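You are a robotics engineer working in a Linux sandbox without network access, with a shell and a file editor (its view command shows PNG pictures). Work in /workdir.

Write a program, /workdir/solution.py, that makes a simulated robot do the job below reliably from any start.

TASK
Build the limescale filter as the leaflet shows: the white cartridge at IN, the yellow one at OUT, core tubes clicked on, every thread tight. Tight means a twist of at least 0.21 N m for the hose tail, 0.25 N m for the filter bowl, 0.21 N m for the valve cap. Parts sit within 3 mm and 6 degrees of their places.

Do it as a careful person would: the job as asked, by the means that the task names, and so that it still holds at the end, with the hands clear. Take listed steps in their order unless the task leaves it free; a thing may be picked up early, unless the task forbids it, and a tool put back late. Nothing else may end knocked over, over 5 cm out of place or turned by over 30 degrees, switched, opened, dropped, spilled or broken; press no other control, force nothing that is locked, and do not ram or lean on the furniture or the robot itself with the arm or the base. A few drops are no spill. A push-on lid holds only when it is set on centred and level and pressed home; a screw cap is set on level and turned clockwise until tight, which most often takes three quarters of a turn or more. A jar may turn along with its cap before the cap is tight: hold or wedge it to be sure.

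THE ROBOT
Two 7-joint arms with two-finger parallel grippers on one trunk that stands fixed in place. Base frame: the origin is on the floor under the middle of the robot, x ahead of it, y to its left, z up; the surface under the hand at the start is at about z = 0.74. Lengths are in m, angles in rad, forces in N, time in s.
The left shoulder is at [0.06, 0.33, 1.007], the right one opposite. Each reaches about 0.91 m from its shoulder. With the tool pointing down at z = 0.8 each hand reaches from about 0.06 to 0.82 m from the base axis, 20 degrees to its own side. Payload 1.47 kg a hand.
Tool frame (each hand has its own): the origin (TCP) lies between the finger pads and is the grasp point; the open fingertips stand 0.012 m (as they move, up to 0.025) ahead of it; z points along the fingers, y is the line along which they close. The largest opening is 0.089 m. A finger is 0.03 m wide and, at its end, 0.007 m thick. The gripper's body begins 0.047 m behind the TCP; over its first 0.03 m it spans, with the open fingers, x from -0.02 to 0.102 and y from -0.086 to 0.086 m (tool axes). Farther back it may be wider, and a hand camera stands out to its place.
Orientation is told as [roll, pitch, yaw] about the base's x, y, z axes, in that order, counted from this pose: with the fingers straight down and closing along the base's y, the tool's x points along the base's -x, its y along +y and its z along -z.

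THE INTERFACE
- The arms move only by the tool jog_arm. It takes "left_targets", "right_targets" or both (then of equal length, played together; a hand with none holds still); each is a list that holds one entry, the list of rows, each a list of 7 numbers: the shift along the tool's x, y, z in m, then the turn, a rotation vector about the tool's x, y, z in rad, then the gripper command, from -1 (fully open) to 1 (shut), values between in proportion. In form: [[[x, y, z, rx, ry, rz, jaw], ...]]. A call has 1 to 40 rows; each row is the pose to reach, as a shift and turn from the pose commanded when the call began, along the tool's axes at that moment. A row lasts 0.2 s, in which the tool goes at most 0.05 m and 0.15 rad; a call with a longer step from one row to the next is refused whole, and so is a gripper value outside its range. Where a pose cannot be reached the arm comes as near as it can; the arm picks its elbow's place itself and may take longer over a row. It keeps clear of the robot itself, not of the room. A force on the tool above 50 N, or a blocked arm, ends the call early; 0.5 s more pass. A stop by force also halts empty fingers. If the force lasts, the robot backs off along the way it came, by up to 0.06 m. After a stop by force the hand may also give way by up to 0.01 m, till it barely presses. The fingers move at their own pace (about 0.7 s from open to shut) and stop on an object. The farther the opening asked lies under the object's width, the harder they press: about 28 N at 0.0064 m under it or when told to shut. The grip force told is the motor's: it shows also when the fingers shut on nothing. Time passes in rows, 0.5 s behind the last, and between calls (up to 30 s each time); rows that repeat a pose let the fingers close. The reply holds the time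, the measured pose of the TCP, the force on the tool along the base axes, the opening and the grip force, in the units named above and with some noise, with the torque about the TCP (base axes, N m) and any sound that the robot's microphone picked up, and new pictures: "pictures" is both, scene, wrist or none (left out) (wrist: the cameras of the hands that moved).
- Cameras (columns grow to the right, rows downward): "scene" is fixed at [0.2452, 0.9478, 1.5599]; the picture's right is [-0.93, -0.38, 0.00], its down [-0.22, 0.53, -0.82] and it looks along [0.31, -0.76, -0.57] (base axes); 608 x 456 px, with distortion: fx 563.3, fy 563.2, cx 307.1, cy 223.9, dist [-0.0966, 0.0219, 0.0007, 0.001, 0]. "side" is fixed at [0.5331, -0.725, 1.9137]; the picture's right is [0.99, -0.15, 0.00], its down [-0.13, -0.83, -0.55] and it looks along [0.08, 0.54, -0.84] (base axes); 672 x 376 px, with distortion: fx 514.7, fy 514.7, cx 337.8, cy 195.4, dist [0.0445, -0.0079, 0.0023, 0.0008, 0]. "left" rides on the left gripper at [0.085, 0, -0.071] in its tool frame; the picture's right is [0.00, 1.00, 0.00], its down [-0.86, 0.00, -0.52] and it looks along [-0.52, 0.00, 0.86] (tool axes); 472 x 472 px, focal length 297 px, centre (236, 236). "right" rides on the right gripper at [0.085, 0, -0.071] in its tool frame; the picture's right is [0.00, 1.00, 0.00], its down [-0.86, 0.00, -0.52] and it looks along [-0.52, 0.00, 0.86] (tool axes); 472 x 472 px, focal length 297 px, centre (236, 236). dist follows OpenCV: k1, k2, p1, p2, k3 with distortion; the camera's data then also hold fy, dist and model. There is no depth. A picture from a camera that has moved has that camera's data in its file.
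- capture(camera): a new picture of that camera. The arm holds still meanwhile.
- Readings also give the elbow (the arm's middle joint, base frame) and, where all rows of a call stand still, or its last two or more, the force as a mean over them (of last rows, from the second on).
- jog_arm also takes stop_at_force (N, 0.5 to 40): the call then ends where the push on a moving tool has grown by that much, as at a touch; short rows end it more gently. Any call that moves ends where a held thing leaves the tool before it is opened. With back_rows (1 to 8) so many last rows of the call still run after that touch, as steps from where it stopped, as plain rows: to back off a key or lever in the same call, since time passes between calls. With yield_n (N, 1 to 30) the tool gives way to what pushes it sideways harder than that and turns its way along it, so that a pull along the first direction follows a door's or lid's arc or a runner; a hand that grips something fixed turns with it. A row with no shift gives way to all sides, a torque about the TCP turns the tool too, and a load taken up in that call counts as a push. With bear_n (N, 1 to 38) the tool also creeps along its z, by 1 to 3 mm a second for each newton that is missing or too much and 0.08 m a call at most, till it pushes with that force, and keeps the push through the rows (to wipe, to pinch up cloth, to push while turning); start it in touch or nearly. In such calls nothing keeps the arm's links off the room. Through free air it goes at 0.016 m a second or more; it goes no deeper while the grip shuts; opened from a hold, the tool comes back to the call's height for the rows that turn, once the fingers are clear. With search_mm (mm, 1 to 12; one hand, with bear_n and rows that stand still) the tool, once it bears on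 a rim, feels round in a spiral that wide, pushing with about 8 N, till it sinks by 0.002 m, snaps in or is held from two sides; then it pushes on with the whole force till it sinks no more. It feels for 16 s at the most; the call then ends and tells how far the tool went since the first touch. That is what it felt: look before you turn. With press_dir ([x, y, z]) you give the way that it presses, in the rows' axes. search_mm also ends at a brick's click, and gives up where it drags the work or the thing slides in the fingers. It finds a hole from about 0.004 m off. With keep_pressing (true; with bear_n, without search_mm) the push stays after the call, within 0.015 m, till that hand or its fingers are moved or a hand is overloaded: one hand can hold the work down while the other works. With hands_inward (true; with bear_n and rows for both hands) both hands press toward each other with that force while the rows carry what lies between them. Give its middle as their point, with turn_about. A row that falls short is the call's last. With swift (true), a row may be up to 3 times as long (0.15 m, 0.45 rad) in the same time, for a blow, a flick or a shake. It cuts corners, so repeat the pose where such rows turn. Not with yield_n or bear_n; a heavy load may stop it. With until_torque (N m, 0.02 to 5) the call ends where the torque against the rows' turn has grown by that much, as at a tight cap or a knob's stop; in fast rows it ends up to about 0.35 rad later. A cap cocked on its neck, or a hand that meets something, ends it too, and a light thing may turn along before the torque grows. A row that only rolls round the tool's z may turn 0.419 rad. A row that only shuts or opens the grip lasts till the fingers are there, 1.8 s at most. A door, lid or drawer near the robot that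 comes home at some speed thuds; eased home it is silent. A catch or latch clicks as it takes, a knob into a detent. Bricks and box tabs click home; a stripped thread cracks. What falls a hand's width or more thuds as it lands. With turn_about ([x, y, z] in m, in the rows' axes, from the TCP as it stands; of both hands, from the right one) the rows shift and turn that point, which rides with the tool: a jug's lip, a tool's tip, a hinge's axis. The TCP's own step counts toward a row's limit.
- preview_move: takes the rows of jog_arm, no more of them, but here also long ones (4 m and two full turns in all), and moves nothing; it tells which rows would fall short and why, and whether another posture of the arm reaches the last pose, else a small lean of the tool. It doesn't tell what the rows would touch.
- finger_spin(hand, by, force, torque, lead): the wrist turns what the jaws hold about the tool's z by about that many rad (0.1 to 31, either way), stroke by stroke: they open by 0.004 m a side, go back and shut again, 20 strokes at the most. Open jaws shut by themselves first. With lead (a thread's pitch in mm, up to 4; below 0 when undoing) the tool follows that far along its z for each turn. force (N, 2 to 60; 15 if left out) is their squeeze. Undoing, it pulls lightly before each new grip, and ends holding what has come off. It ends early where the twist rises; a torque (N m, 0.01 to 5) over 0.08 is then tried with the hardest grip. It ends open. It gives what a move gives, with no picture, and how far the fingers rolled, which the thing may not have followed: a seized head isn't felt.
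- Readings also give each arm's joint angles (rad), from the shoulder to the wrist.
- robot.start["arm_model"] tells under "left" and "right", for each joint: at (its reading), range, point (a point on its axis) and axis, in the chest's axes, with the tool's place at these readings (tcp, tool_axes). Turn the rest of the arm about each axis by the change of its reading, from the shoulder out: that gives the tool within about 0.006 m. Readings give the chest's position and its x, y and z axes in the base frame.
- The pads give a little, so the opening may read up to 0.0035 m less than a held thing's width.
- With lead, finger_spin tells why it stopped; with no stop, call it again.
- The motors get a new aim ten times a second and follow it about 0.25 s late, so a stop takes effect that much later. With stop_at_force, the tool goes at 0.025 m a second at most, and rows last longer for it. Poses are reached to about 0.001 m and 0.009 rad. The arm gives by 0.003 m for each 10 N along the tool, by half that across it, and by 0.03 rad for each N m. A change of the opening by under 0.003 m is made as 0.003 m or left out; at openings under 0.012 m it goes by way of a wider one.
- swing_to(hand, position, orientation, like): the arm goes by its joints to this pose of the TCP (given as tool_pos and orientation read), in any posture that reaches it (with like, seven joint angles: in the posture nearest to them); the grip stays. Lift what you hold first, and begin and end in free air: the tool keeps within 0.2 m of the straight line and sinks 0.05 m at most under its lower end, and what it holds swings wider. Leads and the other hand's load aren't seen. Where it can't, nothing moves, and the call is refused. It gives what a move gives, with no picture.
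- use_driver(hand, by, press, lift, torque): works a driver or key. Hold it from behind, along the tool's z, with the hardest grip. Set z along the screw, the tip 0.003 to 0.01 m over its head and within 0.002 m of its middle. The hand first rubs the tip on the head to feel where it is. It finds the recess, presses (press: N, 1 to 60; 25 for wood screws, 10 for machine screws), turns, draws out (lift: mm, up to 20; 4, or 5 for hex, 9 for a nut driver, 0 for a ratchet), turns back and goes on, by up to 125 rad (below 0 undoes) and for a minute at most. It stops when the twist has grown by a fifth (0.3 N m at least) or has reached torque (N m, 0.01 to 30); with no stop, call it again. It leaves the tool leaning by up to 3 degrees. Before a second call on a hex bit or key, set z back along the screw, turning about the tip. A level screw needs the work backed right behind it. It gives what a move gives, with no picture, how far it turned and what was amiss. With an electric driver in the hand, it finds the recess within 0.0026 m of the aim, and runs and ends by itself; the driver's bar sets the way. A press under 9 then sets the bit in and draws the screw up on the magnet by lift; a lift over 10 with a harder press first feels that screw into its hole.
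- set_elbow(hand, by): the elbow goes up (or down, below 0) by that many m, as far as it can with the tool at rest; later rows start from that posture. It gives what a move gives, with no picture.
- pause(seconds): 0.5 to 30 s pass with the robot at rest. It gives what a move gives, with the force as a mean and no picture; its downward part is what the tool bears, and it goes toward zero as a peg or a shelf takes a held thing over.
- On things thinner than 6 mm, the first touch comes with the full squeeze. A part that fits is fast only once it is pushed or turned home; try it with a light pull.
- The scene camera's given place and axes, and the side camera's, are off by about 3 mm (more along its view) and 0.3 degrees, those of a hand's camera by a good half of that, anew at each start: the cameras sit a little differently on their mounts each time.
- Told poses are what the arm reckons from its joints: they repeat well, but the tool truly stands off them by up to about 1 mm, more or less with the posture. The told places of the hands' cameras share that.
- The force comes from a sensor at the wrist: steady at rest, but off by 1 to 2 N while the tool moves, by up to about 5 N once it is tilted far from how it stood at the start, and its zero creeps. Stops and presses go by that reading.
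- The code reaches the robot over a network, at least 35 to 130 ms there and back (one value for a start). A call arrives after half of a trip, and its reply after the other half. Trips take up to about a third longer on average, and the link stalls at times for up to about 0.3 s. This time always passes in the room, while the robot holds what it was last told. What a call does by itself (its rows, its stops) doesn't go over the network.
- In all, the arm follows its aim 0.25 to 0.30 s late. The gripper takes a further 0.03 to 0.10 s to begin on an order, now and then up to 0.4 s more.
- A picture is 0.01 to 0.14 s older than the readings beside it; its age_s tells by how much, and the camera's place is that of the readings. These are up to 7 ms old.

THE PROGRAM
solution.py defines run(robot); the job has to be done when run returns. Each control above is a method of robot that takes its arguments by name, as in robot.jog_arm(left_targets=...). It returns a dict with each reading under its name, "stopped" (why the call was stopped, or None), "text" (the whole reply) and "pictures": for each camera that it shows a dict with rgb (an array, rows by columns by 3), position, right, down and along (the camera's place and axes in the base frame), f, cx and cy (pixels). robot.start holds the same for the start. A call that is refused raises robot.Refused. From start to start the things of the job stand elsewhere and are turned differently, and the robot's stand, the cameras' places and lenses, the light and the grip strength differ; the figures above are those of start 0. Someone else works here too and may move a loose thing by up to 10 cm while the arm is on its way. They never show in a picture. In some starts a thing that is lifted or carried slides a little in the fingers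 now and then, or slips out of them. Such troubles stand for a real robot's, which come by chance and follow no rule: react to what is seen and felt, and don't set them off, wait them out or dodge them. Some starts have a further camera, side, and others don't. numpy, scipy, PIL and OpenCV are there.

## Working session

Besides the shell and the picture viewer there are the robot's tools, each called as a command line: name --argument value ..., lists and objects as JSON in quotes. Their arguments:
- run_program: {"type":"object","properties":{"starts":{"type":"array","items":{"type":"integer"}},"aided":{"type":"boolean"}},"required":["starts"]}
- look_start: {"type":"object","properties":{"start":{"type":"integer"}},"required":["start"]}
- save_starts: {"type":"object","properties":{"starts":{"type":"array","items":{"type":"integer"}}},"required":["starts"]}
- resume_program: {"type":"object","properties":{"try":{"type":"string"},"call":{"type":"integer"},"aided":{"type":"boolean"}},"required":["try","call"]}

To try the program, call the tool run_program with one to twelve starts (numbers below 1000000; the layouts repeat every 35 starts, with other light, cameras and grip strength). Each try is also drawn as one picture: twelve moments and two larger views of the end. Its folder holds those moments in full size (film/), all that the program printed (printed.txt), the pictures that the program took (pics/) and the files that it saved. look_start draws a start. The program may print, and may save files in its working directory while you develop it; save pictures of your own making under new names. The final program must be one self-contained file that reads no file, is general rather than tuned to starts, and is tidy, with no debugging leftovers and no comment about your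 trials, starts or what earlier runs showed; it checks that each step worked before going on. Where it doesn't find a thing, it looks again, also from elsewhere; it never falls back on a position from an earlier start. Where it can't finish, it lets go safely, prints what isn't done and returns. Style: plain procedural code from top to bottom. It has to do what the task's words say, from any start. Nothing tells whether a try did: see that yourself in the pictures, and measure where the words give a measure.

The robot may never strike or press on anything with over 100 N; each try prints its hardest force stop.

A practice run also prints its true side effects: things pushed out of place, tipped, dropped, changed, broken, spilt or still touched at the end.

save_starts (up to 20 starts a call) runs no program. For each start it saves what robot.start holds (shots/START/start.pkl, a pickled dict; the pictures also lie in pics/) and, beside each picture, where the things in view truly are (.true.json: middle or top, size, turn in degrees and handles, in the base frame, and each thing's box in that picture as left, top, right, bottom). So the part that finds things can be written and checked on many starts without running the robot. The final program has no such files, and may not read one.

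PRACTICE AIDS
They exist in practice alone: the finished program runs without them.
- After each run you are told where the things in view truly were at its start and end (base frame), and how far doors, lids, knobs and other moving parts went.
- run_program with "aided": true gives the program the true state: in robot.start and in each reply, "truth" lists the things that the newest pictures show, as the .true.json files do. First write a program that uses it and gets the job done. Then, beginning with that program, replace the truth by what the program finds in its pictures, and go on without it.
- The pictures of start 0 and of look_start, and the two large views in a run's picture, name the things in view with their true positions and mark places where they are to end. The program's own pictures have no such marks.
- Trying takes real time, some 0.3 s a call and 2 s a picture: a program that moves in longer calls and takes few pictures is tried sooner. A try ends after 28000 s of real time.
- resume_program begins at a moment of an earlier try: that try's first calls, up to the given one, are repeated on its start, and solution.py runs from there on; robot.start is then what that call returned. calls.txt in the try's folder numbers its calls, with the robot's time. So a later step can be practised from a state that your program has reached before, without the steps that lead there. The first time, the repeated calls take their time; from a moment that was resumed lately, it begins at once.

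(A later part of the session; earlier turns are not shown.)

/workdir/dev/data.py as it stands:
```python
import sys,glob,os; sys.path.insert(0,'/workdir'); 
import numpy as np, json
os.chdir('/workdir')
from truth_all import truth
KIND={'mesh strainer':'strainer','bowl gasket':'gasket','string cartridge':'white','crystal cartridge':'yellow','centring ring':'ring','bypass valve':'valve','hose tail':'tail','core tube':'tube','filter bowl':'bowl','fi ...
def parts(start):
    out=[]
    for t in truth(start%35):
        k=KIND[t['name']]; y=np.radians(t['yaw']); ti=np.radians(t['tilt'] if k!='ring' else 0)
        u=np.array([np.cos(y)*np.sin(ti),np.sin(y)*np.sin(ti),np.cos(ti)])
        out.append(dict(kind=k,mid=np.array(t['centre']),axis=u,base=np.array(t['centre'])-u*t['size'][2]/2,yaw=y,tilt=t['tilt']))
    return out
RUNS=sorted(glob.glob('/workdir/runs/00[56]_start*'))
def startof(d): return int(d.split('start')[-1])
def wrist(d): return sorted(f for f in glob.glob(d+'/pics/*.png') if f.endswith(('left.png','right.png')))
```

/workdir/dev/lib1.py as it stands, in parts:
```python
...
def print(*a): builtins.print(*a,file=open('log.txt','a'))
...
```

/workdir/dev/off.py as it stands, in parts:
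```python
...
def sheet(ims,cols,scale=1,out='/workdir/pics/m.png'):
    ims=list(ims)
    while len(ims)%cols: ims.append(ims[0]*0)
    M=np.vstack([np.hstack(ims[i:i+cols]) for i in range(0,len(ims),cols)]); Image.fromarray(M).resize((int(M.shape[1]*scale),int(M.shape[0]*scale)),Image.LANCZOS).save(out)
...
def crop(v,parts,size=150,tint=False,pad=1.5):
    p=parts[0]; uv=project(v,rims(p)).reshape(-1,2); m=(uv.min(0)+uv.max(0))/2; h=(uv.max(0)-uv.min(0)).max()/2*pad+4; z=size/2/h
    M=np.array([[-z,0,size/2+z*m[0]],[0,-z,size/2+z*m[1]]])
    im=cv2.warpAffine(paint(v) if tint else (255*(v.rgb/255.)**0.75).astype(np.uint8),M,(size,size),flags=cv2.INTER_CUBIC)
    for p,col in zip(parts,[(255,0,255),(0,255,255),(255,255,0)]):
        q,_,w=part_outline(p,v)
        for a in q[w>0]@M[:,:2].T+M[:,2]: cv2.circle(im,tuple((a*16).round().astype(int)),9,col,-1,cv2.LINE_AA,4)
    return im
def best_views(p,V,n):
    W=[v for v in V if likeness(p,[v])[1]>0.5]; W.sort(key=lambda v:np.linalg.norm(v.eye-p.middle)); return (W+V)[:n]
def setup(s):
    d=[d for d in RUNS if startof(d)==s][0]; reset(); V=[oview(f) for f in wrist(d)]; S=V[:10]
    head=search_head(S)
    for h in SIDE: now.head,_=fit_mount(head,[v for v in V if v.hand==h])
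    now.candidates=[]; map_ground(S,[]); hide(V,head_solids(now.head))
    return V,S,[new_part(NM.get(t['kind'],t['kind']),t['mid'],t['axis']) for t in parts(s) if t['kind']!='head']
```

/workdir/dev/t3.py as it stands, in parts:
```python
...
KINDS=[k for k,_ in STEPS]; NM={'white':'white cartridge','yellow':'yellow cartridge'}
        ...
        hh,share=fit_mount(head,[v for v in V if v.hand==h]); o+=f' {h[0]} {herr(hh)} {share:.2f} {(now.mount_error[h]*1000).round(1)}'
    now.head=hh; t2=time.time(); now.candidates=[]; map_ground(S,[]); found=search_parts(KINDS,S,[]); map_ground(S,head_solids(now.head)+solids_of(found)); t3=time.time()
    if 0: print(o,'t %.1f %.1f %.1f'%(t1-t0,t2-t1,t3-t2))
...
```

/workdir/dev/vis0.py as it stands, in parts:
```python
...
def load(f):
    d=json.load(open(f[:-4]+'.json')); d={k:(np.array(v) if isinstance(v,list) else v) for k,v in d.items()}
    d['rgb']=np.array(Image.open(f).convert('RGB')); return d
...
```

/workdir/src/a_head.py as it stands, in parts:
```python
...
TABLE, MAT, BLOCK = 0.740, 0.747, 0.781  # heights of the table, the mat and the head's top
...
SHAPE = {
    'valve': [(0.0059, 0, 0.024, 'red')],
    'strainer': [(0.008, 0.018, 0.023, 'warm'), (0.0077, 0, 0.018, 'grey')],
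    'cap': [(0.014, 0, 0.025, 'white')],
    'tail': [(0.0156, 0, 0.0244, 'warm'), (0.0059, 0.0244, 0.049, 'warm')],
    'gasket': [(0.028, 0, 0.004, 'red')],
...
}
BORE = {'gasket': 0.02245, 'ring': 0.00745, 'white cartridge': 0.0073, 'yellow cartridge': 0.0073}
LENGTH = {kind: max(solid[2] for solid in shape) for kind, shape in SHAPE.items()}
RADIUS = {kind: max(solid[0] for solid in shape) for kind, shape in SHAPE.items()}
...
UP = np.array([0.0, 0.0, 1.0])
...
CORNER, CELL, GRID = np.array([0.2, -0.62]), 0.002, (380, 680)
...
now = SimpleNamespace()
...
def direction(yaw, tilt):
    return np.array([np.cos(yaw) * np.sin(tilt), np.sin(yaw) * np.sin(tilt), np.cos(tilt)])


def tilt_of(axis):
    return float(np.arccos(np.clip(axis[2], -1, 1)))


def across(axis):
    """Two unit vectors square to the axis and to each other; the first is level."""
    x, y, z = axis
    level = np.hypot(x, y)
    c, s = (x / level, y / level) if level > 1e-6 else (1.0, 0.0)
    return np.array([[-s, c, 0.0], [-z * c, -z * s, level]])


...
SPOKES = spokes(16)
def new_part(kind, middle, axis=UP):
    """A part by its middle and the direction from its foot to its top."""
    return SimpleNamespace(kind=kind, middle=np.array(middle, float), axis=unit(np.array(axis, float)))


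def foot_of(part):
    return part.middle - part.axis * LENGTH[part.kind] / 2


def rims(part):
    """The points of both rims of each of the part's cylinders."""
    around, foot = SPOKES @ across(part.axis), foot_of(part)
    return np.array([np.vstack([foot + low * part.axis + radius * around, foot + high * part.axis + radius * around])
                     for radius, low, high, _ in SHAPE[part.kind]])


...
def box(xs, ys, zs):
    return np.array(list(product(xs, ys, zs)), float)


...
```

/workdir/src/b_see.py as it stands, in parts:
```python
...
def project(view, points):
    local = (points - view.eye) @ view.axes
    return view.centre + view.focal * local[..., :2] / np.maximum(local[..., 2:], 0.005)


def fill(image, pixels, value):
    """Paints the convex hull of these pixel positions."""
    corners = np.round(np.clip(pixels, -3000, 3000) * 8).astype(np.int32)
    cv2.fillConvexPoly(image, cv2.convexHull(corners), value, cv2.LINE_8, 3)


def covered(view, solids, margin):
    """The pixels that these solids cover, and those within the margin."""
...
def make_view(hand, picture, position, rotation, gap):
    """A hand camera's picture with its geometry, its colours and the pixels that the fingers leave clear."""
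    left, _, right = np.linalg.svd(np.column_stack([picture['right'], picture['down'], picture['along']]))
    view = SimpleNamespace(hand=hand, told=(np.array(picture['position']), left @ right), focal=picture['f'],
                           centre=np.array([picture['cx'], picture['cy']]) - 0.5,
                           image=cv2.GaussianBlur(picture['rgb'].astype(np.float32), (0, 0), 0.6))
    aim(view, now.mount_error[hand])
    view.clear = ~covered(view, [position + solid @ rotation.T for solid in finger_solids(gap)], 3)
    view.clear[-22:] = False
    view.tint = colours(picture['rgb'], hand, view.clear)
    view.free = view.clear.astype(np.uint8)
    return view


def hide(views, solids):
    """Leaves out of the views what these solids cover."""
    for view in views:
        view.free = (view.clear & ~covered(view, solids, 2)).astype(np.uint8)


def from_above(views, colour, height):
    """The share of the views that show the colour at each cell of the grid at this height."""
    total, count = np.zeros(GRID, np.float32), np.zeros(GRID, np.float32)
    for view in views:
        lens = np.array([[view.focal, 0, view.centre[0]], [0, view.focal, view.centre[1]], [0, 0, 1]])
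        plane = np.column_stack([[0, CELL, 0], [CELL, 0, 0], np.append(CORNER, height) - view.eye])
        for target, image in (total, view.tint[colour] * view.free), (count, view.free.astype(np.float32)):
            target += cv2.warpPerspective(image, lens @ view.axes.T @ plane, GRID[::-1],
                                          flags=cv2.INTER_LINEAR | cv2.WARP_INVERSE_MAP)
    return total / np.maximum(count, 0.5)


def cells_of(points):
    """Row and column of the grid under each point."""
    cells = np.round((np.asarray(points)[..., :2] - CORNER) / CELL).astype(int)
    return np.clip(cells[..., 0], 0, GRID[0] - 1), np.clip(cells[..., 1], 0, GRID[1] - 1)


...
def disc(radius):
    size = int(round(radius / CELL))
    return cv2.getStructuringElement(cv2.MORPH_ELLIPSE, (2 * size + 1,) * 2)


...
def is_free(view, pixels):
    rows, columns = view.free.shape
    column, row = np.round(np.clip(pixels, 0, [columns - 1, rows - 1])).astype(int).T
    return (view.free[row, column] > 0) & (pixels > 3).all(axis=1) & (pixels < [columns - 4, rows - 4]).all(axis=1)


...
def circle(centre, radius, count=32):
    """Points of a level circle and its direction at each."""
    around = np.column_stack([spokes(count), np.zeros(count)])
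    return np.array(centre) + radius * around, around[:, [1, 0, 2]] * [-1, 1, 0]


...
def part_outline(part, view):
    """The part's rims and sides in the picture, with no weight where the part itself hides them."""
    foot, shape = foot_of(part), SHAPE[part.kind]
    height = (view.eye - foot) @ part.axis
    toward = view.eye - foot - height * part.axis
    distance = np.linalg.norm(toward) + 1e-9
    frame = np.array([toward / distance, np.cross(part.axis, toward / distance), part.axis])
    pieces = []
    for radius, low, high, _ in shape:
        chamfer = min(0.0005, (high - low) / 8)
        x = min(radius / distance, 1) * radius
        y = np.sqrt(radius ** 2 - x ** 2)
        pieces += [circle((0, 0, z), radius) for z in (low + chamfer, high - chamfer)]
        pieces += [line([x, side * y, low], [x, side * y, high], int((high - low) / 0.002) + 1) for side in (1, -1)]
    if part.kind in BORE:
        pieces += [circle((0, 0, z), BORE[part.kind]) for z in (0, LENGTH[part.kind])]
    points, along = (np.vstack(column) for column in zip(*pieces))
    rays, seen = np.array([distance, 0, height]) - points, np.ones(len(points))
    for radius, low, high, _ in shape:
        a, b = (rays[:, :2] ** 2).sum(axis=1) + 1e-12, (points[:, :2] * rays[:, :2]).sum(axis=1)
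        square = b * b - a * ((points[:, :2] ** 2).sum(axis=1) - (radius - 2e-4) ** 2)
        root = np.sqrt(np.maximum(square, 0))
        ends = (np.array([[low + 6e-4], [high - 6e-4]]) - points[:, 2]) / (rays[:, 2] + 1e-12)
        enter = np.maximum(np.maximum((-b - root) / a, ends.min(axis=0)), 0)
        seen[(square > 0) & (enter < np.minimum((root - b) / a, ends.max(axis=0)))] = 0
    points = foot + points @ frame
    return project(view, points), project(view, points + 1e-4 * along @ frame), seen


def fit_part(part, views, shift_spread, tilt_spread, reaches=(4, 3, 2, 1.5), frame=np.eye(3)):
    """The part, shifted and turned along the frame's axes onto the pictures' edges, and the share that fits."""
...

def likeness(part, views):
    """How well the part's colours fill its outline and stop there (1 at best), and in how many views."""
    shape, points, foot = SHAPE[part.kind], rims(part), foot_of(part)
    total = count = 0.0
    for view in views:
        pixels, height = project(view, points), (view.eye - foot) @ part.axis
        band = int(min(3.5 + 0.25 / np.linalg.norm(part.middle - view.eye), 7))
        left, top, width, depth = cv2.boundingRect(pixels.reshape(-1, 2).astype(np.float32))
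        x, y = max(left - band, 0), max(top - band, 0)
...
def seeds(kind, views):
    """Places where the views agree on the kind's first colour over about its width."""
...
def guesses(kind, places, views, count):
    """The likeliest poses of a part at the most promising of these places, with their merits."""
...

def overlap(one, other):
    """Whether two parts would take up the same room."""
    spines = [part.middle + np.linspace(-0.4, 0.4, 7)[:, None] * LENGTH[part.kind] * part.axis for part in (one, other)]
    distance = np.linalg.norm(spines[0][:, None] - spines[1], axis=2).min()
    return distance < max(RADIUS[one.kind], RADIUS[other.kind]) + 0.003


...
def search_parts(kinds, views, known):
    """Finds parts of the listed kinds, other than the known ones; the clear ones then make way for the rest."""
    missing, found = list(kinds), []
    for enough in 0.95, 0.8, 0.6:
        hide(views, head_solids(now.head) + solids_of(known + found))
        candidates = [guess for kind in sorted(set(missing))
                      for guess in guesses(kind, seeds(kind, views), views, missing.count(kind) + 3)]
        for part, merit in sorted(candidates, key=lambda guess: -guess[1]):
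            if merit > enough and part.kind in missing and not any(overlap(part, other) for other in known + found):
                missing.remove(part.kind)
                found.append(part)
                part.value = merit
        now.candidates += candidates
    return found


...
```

```bash
cd /workdir/dev; cat > t7.py <<'E'
from off import *
ims=[]
for a in sys.argv[1:]:
    s,k=a.split(':'); V,S,T=setup(int(s)); k=[q for q in SHAPE if q.startswith(k)][0]; T=[t for t in T if t.kind==k]
    G=sorted(guesses(k,seeds(k,S),S,5),key=lambda g:-g[1])
    if not T: T=[G[0][0]]
    o=a
    for t in T:
        c=[g for g in G if np.linalg.norm(g[0].middle-t.middle)<0.035] or [(t,0)]
        g=c[0][0]; e=np.linalg.norm(g.middle-t.middle); o+=f" | {c[0][1]:.2f} e{e*1000:.0f} dz{(g.middle-t.middle)[2]*1000:.0f} tilt {np.degrees(tilt_of(g.axis)):.0f}/{np.degrees(tilt_of(t.axis)):.0f}"
        if e>0.005 or c[0][1]<0.7 or abs(tilt_of(g.axis)-tilt_of(t.axis))>0.14 or k=='cap':
            o+='*'; ims+=[crop(v,[g],tint=i) for v in best_views(g,S,3) for i in(0,1)]
    print(o)
sheet(ims,12,0.85)
E
python3 t7.py 10:tai 10:yel 10:bow 3:tai 4:bow 37:tai 40:tai 40:str 41:tai 41:str 43:tai 47:bow 50:tai 51:cap 58:cap 63:cap 63:tai 67:bow 60:str
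```

```text
10:tai | 0.65 e7 dz1 tilt 111/110* | 0.96 e2 dz2 tilt 90/90
10:yel | 0.76 e3 dz-1 tilt 0/0
10:bow | 0.36 e28 dz22 tilt 0/83* | 0.98 e4 dz-3 tilt 0/0
3:tai | 1.02 e1 dz0 tilt 88/90 | 0.62 e10 dz-2 tilt 109/110*
4:bow | 1.02 e2 dz-2 tilt 93/92 | 0.79 e2 dz-1 tilt 0/0
37:tai | 0.61 e16 dz4 tilt 90/90* | 0.96 e6 dz3 tilt 0/0*
40:tai | 1.14 e1 dz-1 tilt 108/110 | 0.86 e13 dz6 tilt 0/90*
40:str | 0.86 e1 dz1 tilt 0/0 | 0.69 e13 dz9 tilt 79/0*
41:tai | 0.55 e7 dz-3 tilt 93/90* | 0.95 e9 dz8 tilt 99/90*
41:str | 0.94 e6 dz5 tilt 0/0* | 0.90 e6 dz5 tilt 0/0*
43:tai | 0.72 e1 dz-0 tilt 108/90* | 1.17 e1 dz0 tilt 0/0
47:bow | 0.58 e25 dz-3 tilt 86/91* | 0.85 e3 dz-2 tilt 0/0
50:tai | 0.74 e3 dz1 tilt 0/90* | 0.83 e1 dz-1 tilt 91/90
51:cap | 1.02 e0 dz0 tilt 94/94*
58:cap | 1.18 e0 dz0 tilt 93/93*
63:cap | 1.17 e0 dz0 tilt 83/83*
63:tai | 1.02 e3 dz-2 tilt 91/90 | 0.99 e14 dz9 tilt 0/90*
67:bow | 1.22 e3 dz-2 tilt 91/90 | 0.73 e23 dz16 tilt 0/0*
60:str | 0.81 e2 dz2 tilt 0/0 | 1.02 e1 dz1 tilt 0/0
```

View /workdir/pics/m.png

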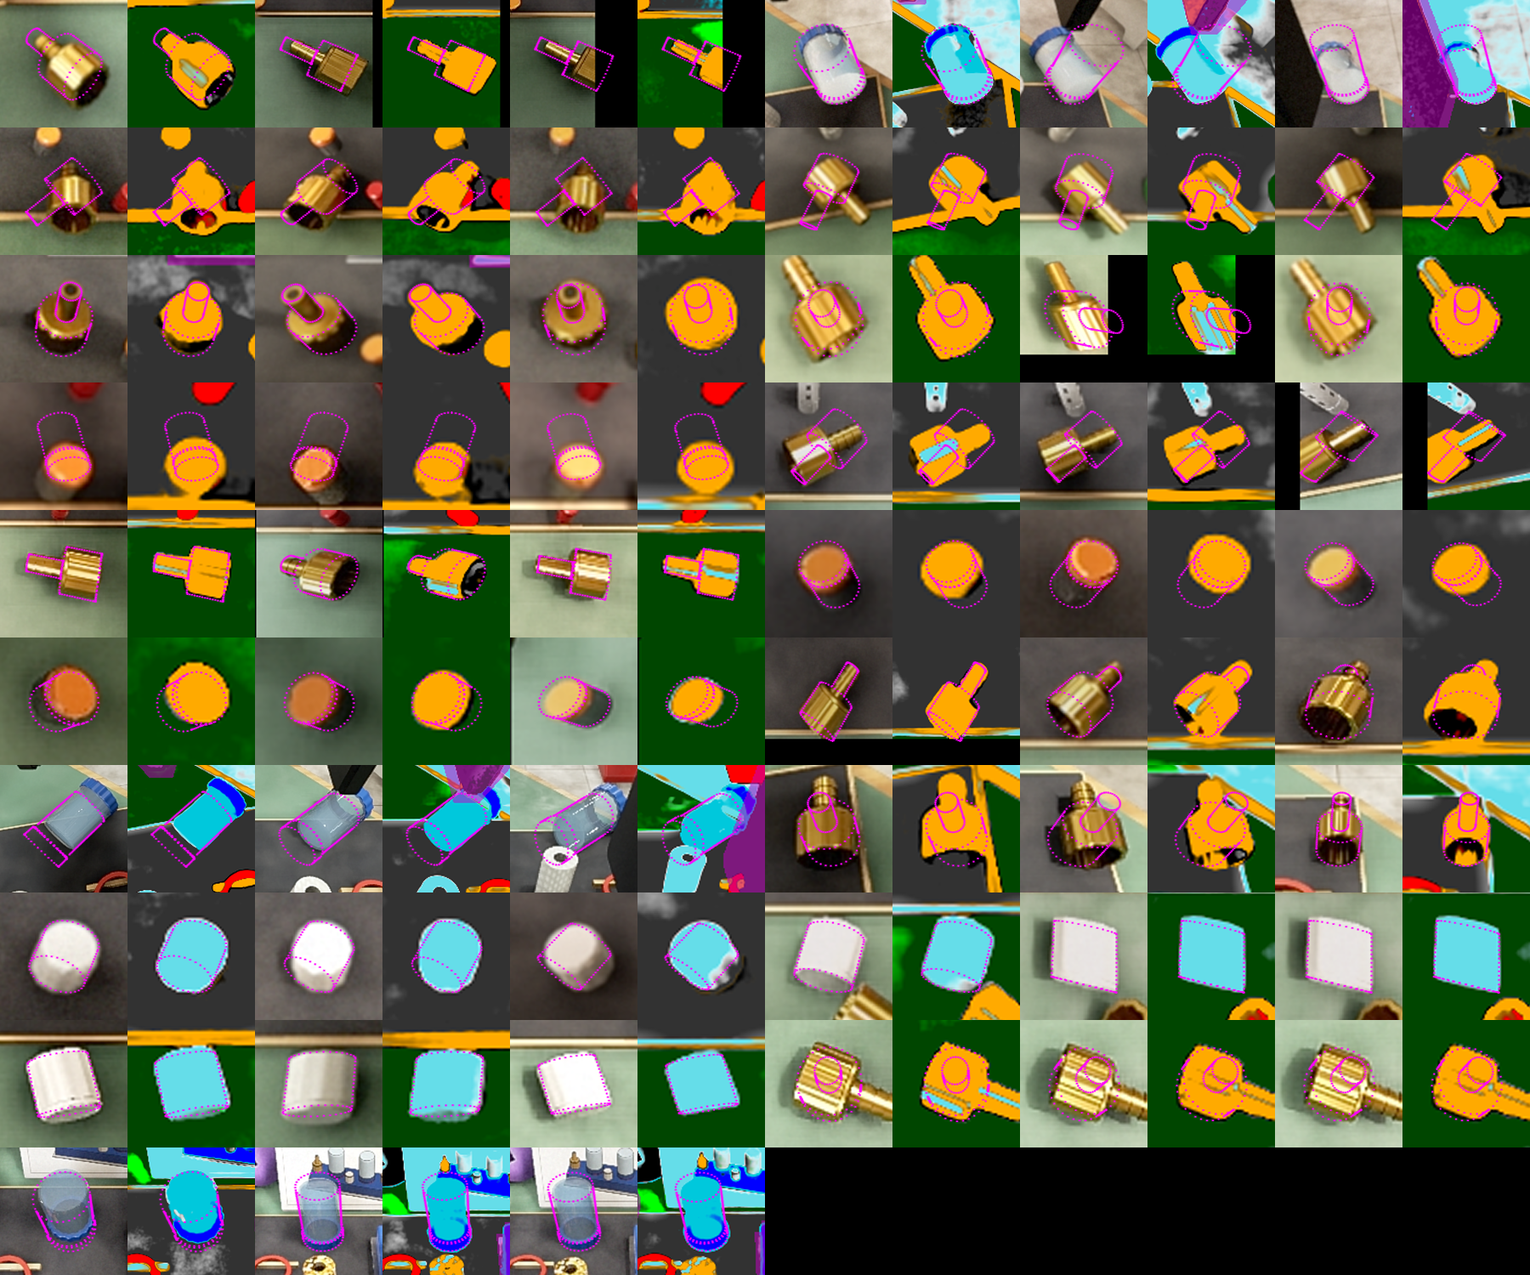

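```bash
cd /workdir; python3 - <<'E'
s=open('src/a_head.py').read()
s=s.replace("""BORE = {'gasket': 0.02245, 'ring': 0.00745, 'white cartridge': 0.0073, 'yellow cartridge': 0.0073}
""","""# The radius of the opening at the foot and at the top.
BORES = {'cap': (0.0105, 0), 'tail': (0.0128, 0.004), 'gasket': (0.02245, 0.02245), 'tube': (0.0035, 0),
         'white cartridge': (0.0073, 0.0073), 'yellow cartridge': (0.0073, 0.0073), 'ring': (0.00745, 0.00745)}
""")
open('src/a_head.py','w').write(s)
s=open('src/b_see.py').read()
s=s.replace("""    if part.kind in BORE:
        pieces += [circle((0, 0, z), BORE[part.kind]) for z in (0, LENGTH[part.kind])]
""","""    pieces += [circle((0, 0, z), bore) for z, bore in zip((0, LENGTH[part.kind]), BORES.get(part.kind, ())) if bore]
""")
a=s.index("def likeness(part, views):"); b=s.index("def overlap(")
s=s[:a]+'''def to_patch(view, middle, points):
    """Where points show in a patch of the picture around the middle, in mm at the middle's distance."""
    return (project(view, points) - project(view, middle)) * ((middle - view.eye) @ view.axes[:, 2]) / view.focal * 1000


def patch(view, middle, half, image):
    """The part of an image that lies within so many mm around the middle."""
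    scale = view.focal / max((middle - view.eye) @ view.axes[:, 2], 0.01) / 1000
    corner = project(view, middle) - scale * half
    return cv2.warpAffine(image, np.array([[scale, 0, corner[0]], [0, scale, corner[1]]]), (2 * half + 1,) * 2,
                          flags=cv2.INTER_LINEAR | cv2.WARP_INVERSE_MAP)


def patch_size(kind):
    return int(1150 * np.hypot(RADIUS[kind], LENGTH[kind] / 2)) + 6


def stencils(part, view):
    """In a patch around the part: the pixels of each of its cylinders, and a band around them all."""
    shape, half, foot = SHAPE[part.kind], patch_size(part.kind), foot_of(part)
    label, height = np.zeros((2 * half + 1,) * 2, np.uint8), (view.eye - foot) @ part.axis
    pixels = to_patch(view, part.middle, rims(part)) + half
    for index in sorted(range(len(shape)), key=lambda i: -abs(shape[i][1] + shape[i][2] - 2 * height)):
        fill(label, pixels[index], index + 1)
    bore = BORES.get(part.kind, (0, 0))[int(height > 0)]
    if bore and not 0 < height < LENGTH[part.kind]:
        hole = foot + part.axis * LENGTH[part.kind] * (height > 0) + bore * SPOKES @ across(part.axis)
        fill(label, to_patch(view, part.middle, hole) + half, 0 if part.kind == 'gasket' else 9)
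    band = (cv2.dilate(label, np.ones((9, 9), np.uint8)) > 0) & (label == 0)
    return [(label == index + 1).astype(np.float32) for index in range(len(shape))], band.astype(np.float32)


def likeness(part, views):
    """How well the part's colours fill its outline and stop there (1 at best), and in how many views."""
    half, total, count = patch_size(part.kind), 0.0, 0.0
    for view in views:
        insides, band = stencils(part, view)
        free, value, weights = patch(view, part.middle, half, view.free), 0.0, 1e-6
        for inside, (_, _, _, colour) in zip(insides, SHAPE[part.kind]):
            tint = patch(view, part.middle, half, view.tint[colour]) * free
            area = np.vdot(inside, free)
            weight = area ** 0.5 * (0.5 if colour == 'grey' else 1)
            value += weight * (np.vdot(inside, tint) / (area + 1) - np.vdot(band, tint) / (np.vdot(band, free) + 1))
            weights += weight
        share = (np.vdot(sum(insides), free) / (sum(insides).sum() + 1)) ** 2
        total, count = total + share * value / weights, count + share
    return float(total / (count + 0.05)), float(count)


def views_of(part, views, count):
    """The nearest views that show the part."""
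    nearest = sorted(views, key=lambda view: np.linalg.norm(view.eye - part.middle))
    return [view for view in nearest if is_free(view, project(view, rims(part)[0])).mean() > 0.6][:count]


def scan(poses, views, span):
    """Each pose shifted by up to span mm on the level to where it explains the most; the best come first."""
    kind, middle = poses[0].kind, poses[0].middle
    shifts = box(*[np.arange(-span, span + 1, 1 + span // 15) / 1000] * 2, [0])
    half, play = patch_size(kind), int(1.3 * span) + 16
    colours_of_kind = [solid[3] for solid in SHAPE[kind]]
    scores = np.zeros((len(poses), len(shifts)))
    for view in views:
        evidence = {colour: patch(view, middle, half + play, (view.tint[colour] - 0.4) * view.free)
                    for colour in colours_of_kind}
        for score, part in zip(scores, poses):
            insides, band = stencils(part, view)
            band *= 600 * RADIUS[kind] * LENGTH[kind] * 1000 / (band.sum() + 1) / len(insides)
            match = sum(cv2.matchTemplate(evidence[colour], inside - band, cv2.TM_CCORR) * (0.4 if colour == 'grey' else 1)
                        for inside, colour in zip(insides, colours_of_kind))
            spots = (to_patch(view, middle, part.middle + shifts) + play).astype(np.float32)
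            score += cv2.remap(match, spots[None], None, cv2.INTER_LINEAR, borderMode=cv2.BORDER_REPLICATE)[0]
    order = np.argsort(-scores.max(axis=1))
    return [new_part(kind, poses[i].middle + shifts[scores[i].argmax()], poses[i].axis) for i in order]


def floor_at(point):
    return float(now.floor[cells_of(point)])


def resting(kind, place, axis):
    """A part that rests at this place in this attitude."""
    part = new_part(kind, [place[0], place[1], 0], axis)
    points = rims(part).reshape(-1, 3)
    part.middle[2] = (now.floor[cells_of(points)] - points[:, 2]).max()
    if kind == 'gasket' and abs(floor_at(place) - MAT) < 0.001:
        part.middle[2] += 0.008  # it lies on two sticks
    return part


def attitudes(kind):
    """The directions in which a part's axis may come to rest."""
    if kind in ('gasket', 'ring'):
        return [UP]
    ends = len(SHAPE[kind])
    tilts = [np.pi / 2] + [1.92] * (kind == 'tail')
    return [UP, -UP][:ends] + [direction(yaw, tilt) for yaw in np.arange(8 * ends) * np.pi / 8 for tilt in tilts]


def seeds(kind, views, count):
    """Places where the views agree on the kind's first colour over about its width."""
    radius, low, high, colour = SHAPE[kind][0]
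    outer = disc(radius + 0.008).astype(np.float32)
    distance = CELL * np.hypot(*(np.indices(outer.shape) - len(outer) // 2))
    inner = ((distance <= radius) & (distance >= (kind == 'gasket') * 0.022)).astype(np.float32)
    kernel = inner / inner.sum() - 1.2 * (outer - inner) / (outer - inner).sum()

    def response(height):
        return cv2.filter2D(from_above(views, colour, MAT - 0.004 + height) ** 1.5, -1, kernel)

    standing = response(0.014) if kind == 'gasket' else (response(0.8 * low + 0.2 * high) + response(high)) / 2
    fit = np.maximum(standing, response(min(radius, high))) * now.area
    peaks = np.argwhere((fit == cv2.dilate(fit, disc(0.022))) & (fit > 0.04))
    return [CORNER + CELL * peak for peak in sorted(peaks, key=lambda peak: -fit[tuple(peak)])[:count]]


def sharpen(part, views):
    """The part fitted to the edges, and its merit by colour and edges together."""
    heights = now.floor[cells_of(part.middle + 0.008 * np.append(SPOKES, np.zeros((16, 1)), axis=1) + rims(part)[0, :16] - rims(part)[0, :16].mean(axis=0))]
    uneven = np.ptp(heights) > 0.001
    tilt = 0.1 if 0.7 < tilt_of(part.axis) < 2.5 or (uneven and part.kind == 'ring') else 0.002
    part, share = fit_part(part, views, [0.002, 0.002, 0.001 if uneven else 0.0002], [tilt] * 3)
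    return part, likeness(part, views)[0] + 0.5 * share


def best_pose(kind, place, views, span):
    """The likeliest pose of such a part within span mm of the place, and its merit."""
    views = views_of(resting(kind, place, UP), views, 5)
    poses = scan([resting(kind, place, axis) for axis in attitudes(kind)], views, span)[:4]
    if max(likeness(part, views)[0] for part in poses) < 0.15:
        return poses[0], 0.0
    poses = scan([resting(kind, part.middle, part.axis) for part in poses], views, 6)[:3]
    fitted = [sharpen(part, views) for part in poses]
    return max(zip(fitted, (0.08, 0.03, 0)), key=lambda guess: guess[0][1] + guess[1])[0]


'''+s[b:]
s=s.replace("""        candidates = [guess for kind in sorted(set(missing))
                      for guess in guesses(kind, seeds(kind, views), views, missing.count(kind) + 3)]""","""        candidates = [best_pose(kind, place, views, 28) for kind in sorted(set(missing))
                      for place in seeds(kind, views, count * missing.count(kind))]""").replace("for enough in 0.95, 0.8, 0.6:","for enough, count in (0.95, 2), (0.8, 4), (0.6, 8):")
s=s.replace("view.free = view.clear.astype(np.uint8)","view.free = view.clear.astype(np.float32)").replace("~covered(view, solids, 2)).astype(np.uint8)","~covered(view, solids, 2)).astype(np.float32)").replace("(count, view.free.astype(np.float32))","(count, view.free)")
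s=s.replace("""    heights = now.floor[cells_of(part.middle + 0.008 * np.append(SPOKES, np.zeros((16, 1)), axis=1) + rims(part)[0, :16] - rims(part)[0, :16].mean(axis=0))]
    uneven = np.ptp(heights) > 0.001
""","""    uneven = np.ptp(now.floor[cells_of(part.middle + 1.3 * (rims(part) - part.middle))]) > 0.001
""")
open('src/b_see.py','w').write(s)
s=open('dev/t3.py').read()
s=s.replace("found=search_parts(KINDS,S,[])","found=search_parts(KINDS,V,[])")
open('dev/t3.py','w').write(s)
E
cd dev; cat > all3.sh <<'E'
cd /workdir/dev; (OMP_NUM_THREADS=1 python3 t3.py 3 4 10 24 37 40 41 43 > /tmp/a.txt &  OMP_NUM_THREADS=1 python3 t3.py 47 50 51 58 60 63 66 67 > /tmp/b.txt; wait); cat /tmp/a.txt /tmp/b.txt
E
bash all3.sh
```

```text
   16 S10 33s cap:1.18/0 gas:0.77/2/0 str:0.77/1/0 yel:0.74/2/0 bow:0.73/2/0 | next [('whi', 0.68), ('bow', 0.63)]
   16 S24 27s cap:1.14/0 | next [('tub', 0.79), ('cap', 0.64)]
   16 S3 29s cap:1.16/0 | next [('whi', 0.58), ('str', 0.48)]
   16 S4 24s cap:1.18/0 bow:0.79/2/0 | next [('str', 0.75), ('str', 0.75)]
   16 S37 38s cap:1.10/0 val:0.76/2/0 tai:0.74/3/4 | next [('str', 0.78), ('cap', 0.59)]
   16 S40 19s cap:1.15/0 | next [('str', 0.66), ('yel', 0.42)]
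   16 S41 26s cap:1.03/0 str:0.76/1/0 str:0.72/4/0 | next [('str', 0.59), ('str', 0.59)]
   16 S43 16s cap:1.13/0 | next [('str', 0.63), ('tub', 0.48)]
   16 S47 18s cap:1.05/0 | next [('str', 0.72), ('str', 0.72)]
   16 S50 27s cap:1.08/0 | next [('tub', 0.85), ('bow', 0.44)]
   16 S51 24s cap:1.12/0 bow:0.75/2/0 | next [('str', 0.5), ('str', 0.5)]
   16 S58 21s cap:1.12/84 | next [('tub', 0.84), ('rin', 0.38)]
   16 S60 35s cap:0.97/0 str:0.66/1/0 | next [('tub', 0.86), ('whi', 0.74)]
   16 S63 20s cap:1.05/95 !!val:0.67/7/9 | next [('str', 0.64), ('str', 0.46)]
   16 S66 19s cap:1.14/0 | next [('tub', 0.91), ('rin', 0.62)]
   16 S67 21s cap:1.11/0 !!tub:0.94/270/92 str:0.80/3/0 | next [('str', 0.69), ('str', 0.66)]
```

```bash
cd /workdir
python3 - <<'E'
import pickle,numpy as np
s=pickle.load(open('shots/0/start.pkl','rb'))
m=s['arm_model']['left']
print(type(m), m.keys() if isinstance(m,dict) else '')
for k,v in m.items():
    if isinstance(v,list) and isinstance(v[0],dict):
        for j in v: print(j)
    else: print(k,v)
print([j['range'] for j in s['arm_model']['right']['joints']])
print([k for k in s if k not in('arm_model',)]); print(s['text'][-900:])
E
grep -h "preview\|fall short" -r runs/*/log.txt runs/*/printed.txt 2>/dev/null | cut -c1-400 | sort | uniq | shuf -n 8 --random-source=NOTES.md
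```

```text
<class 'dict'> dict_keys(['at', 'range', 'point', 'axis', 'slides', 'tcp', 'tool_axes'])
at [0.47735, -0.11554, 0.03019, 1.94308, 0.00332, 1.31458, -2.63545]
range [[-3.05433, 3.05433], [-2.02458, 2.05949], [-3.05433, 3.05433], [-0.05236, 3.15905], [-3.05433, 3.05433], [-1.65806, 3.10669], [-3.05433, 3.05433]]
point [[0.06, 0.33, 0.0], [0.06, 0.33, 0.0], [0.03, 0.3455, 0.291], [0.0756, 0.3202, 0.2971], [0.3823, 0.1497, 0.2851], [0.3823, 0.1497, 0.2851], [0.4488, 0.1129, 0.188]]
axis [[0.0, 0.0, -1.0], [0.4594, 0.8882, 0.0], [0.1024, -0.0529, -0.9933], [0.4859, 0.874, 0.0035], [-0.8458, 0.4692, 0.254], [0.4851, 0.8744, 0.0003], [0.0004, -0.0006, 1.0]]
slides [False, False, False, False, False, False, False]
tcp [0.4487, 0.113, 0.0382]
tool_axes [[-1.0, 0.0004, 0.0004], [0.0004, 1.0, 0.0006], [-0.0004, 0.0006, -1.0]]
{'stopped': None, 'text': 'right hand would fall short: row 2, 3 (row 2: the arm is stretched; short by 0.077 m and 0.0 rad; another posture of the arm reaches the last pose)', 'right hand would fall short': 'row 2, 3 (row 2: the arm is stretched; short by 0.077 m and 0.0 rad; another posture of the arm reaches the last pose)', 'truth': [{'name': 'filter head', 'centre': [0.701, 0.032, 0.772], 'si
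{'stopped': None, 'text': 'right hand would fall short: row 2, 3 (row 2: the arm is stretched; short by 0.079 m and 0.0 rad; another posture of the arm reaches the last pose)', 'right hand would fall short': 'row 2, 3 (row 2: the arm is stretched; short by 0.079 m and 0.0 rad; another posture of the arm reaches the last pose)', 'truth': [{'name': 'filter head', 'centre': [0.701, 0.132, 0.772], 'si
{'stopped': None, 'text': 'right hand would fall short: row 2, 3 (row 2: the arm is stretched; short by 0.079 m and 0.0 rad; another posture of the arm reaches the last pose)', 'right hand would fall short': 'row 2, 3 (row 2: the arm is stretched; short by 0.079 m and 0.0 rad; another posture of the arm reaches the last pose)', 'truth': [{'name': 'filter head', 'centre': [0.651, 0.132, 0.772], 'si
{'stopped': None, 'text': 'right hand would fall short: row 2, 3 (row 2: the arm is stretched; short by 0.077 m and 0.0 rad; another posture of the arm reaches the last pose)', 'right hand would fall short': 'row 2, 3 (row 2: the arm is stretched; short by 0.077 m and 0.0 rad; another posture of the arm reaches the last pose)', 'truth': [{'name': 'filter head', 'centre': [0.663, 0.001, 0.772], 'si
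{'stopped': None, 'text': 'right hand would fall short: row 2, 3 (row 2: the arm is stretched; short by 0.079 m and 0.0 rad; another posture of the arm reaches the last pose)', 'right hand would fall short': 'row 2, 3 (row 2: the arm is stretched; short by 0.079 m and 0.0 rad; another posture of the arm reaches the last pose)', 'truth': [{'name': 'filter head', 'centre': [0.651, 0.082, 0.772], 'si
{'stopped': None, 'text': 'right hand would fall short: row 2, 3 (row 2: the arm is stretched; short by 0.081 m and 0.0 rad; another posture of the arm reaches the last pose)', 'right hand would fall short': 'row 2, 3 (row 2: the arm is stretched; short by 0.081 m and 0.0 rad; another posture of the arm reaches the last pose)', 'truth': [{'name': 'filter head', 'centre': [0.701, 0.082, 0.772], 'si
{'stopped': None, 'text': 'right hand would fall short: row 2, 3 (row 2: the arm is stretched; short by 0.08 m and 0.0 rad; another posture of the arm reaches the last pose)', 'right hand would fall short': 'row 2, 3 (row 2: the arm is stretched; short by 0.08 m and 0.0 rad; another posture of the arm reaches the last pose)', 'truth': [{'name': 'filter head', 'centre': [0.727, 0.183, 0.772], 'size
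{'stopped': None, 'text': 'right hand would fall short: row 2, 3 (row 2: the arm is stretched; short by 0.077 m and 0.0 rad; another posture of the arm reaches the last pose)', 'right hand would fall short': 'row 2, 3 (row 2: the arm is stretched; short by 0.077 m and 0.0 rad; another posture of the arm reaches the last pose)', 'truth': [{'name': 'filter head', 'centre': [0.663, 0.071, 0.772], 'siTraceback (most recent call last):
  File "<stdin>", line 9, in <module>
KeyError: 'joints'
```

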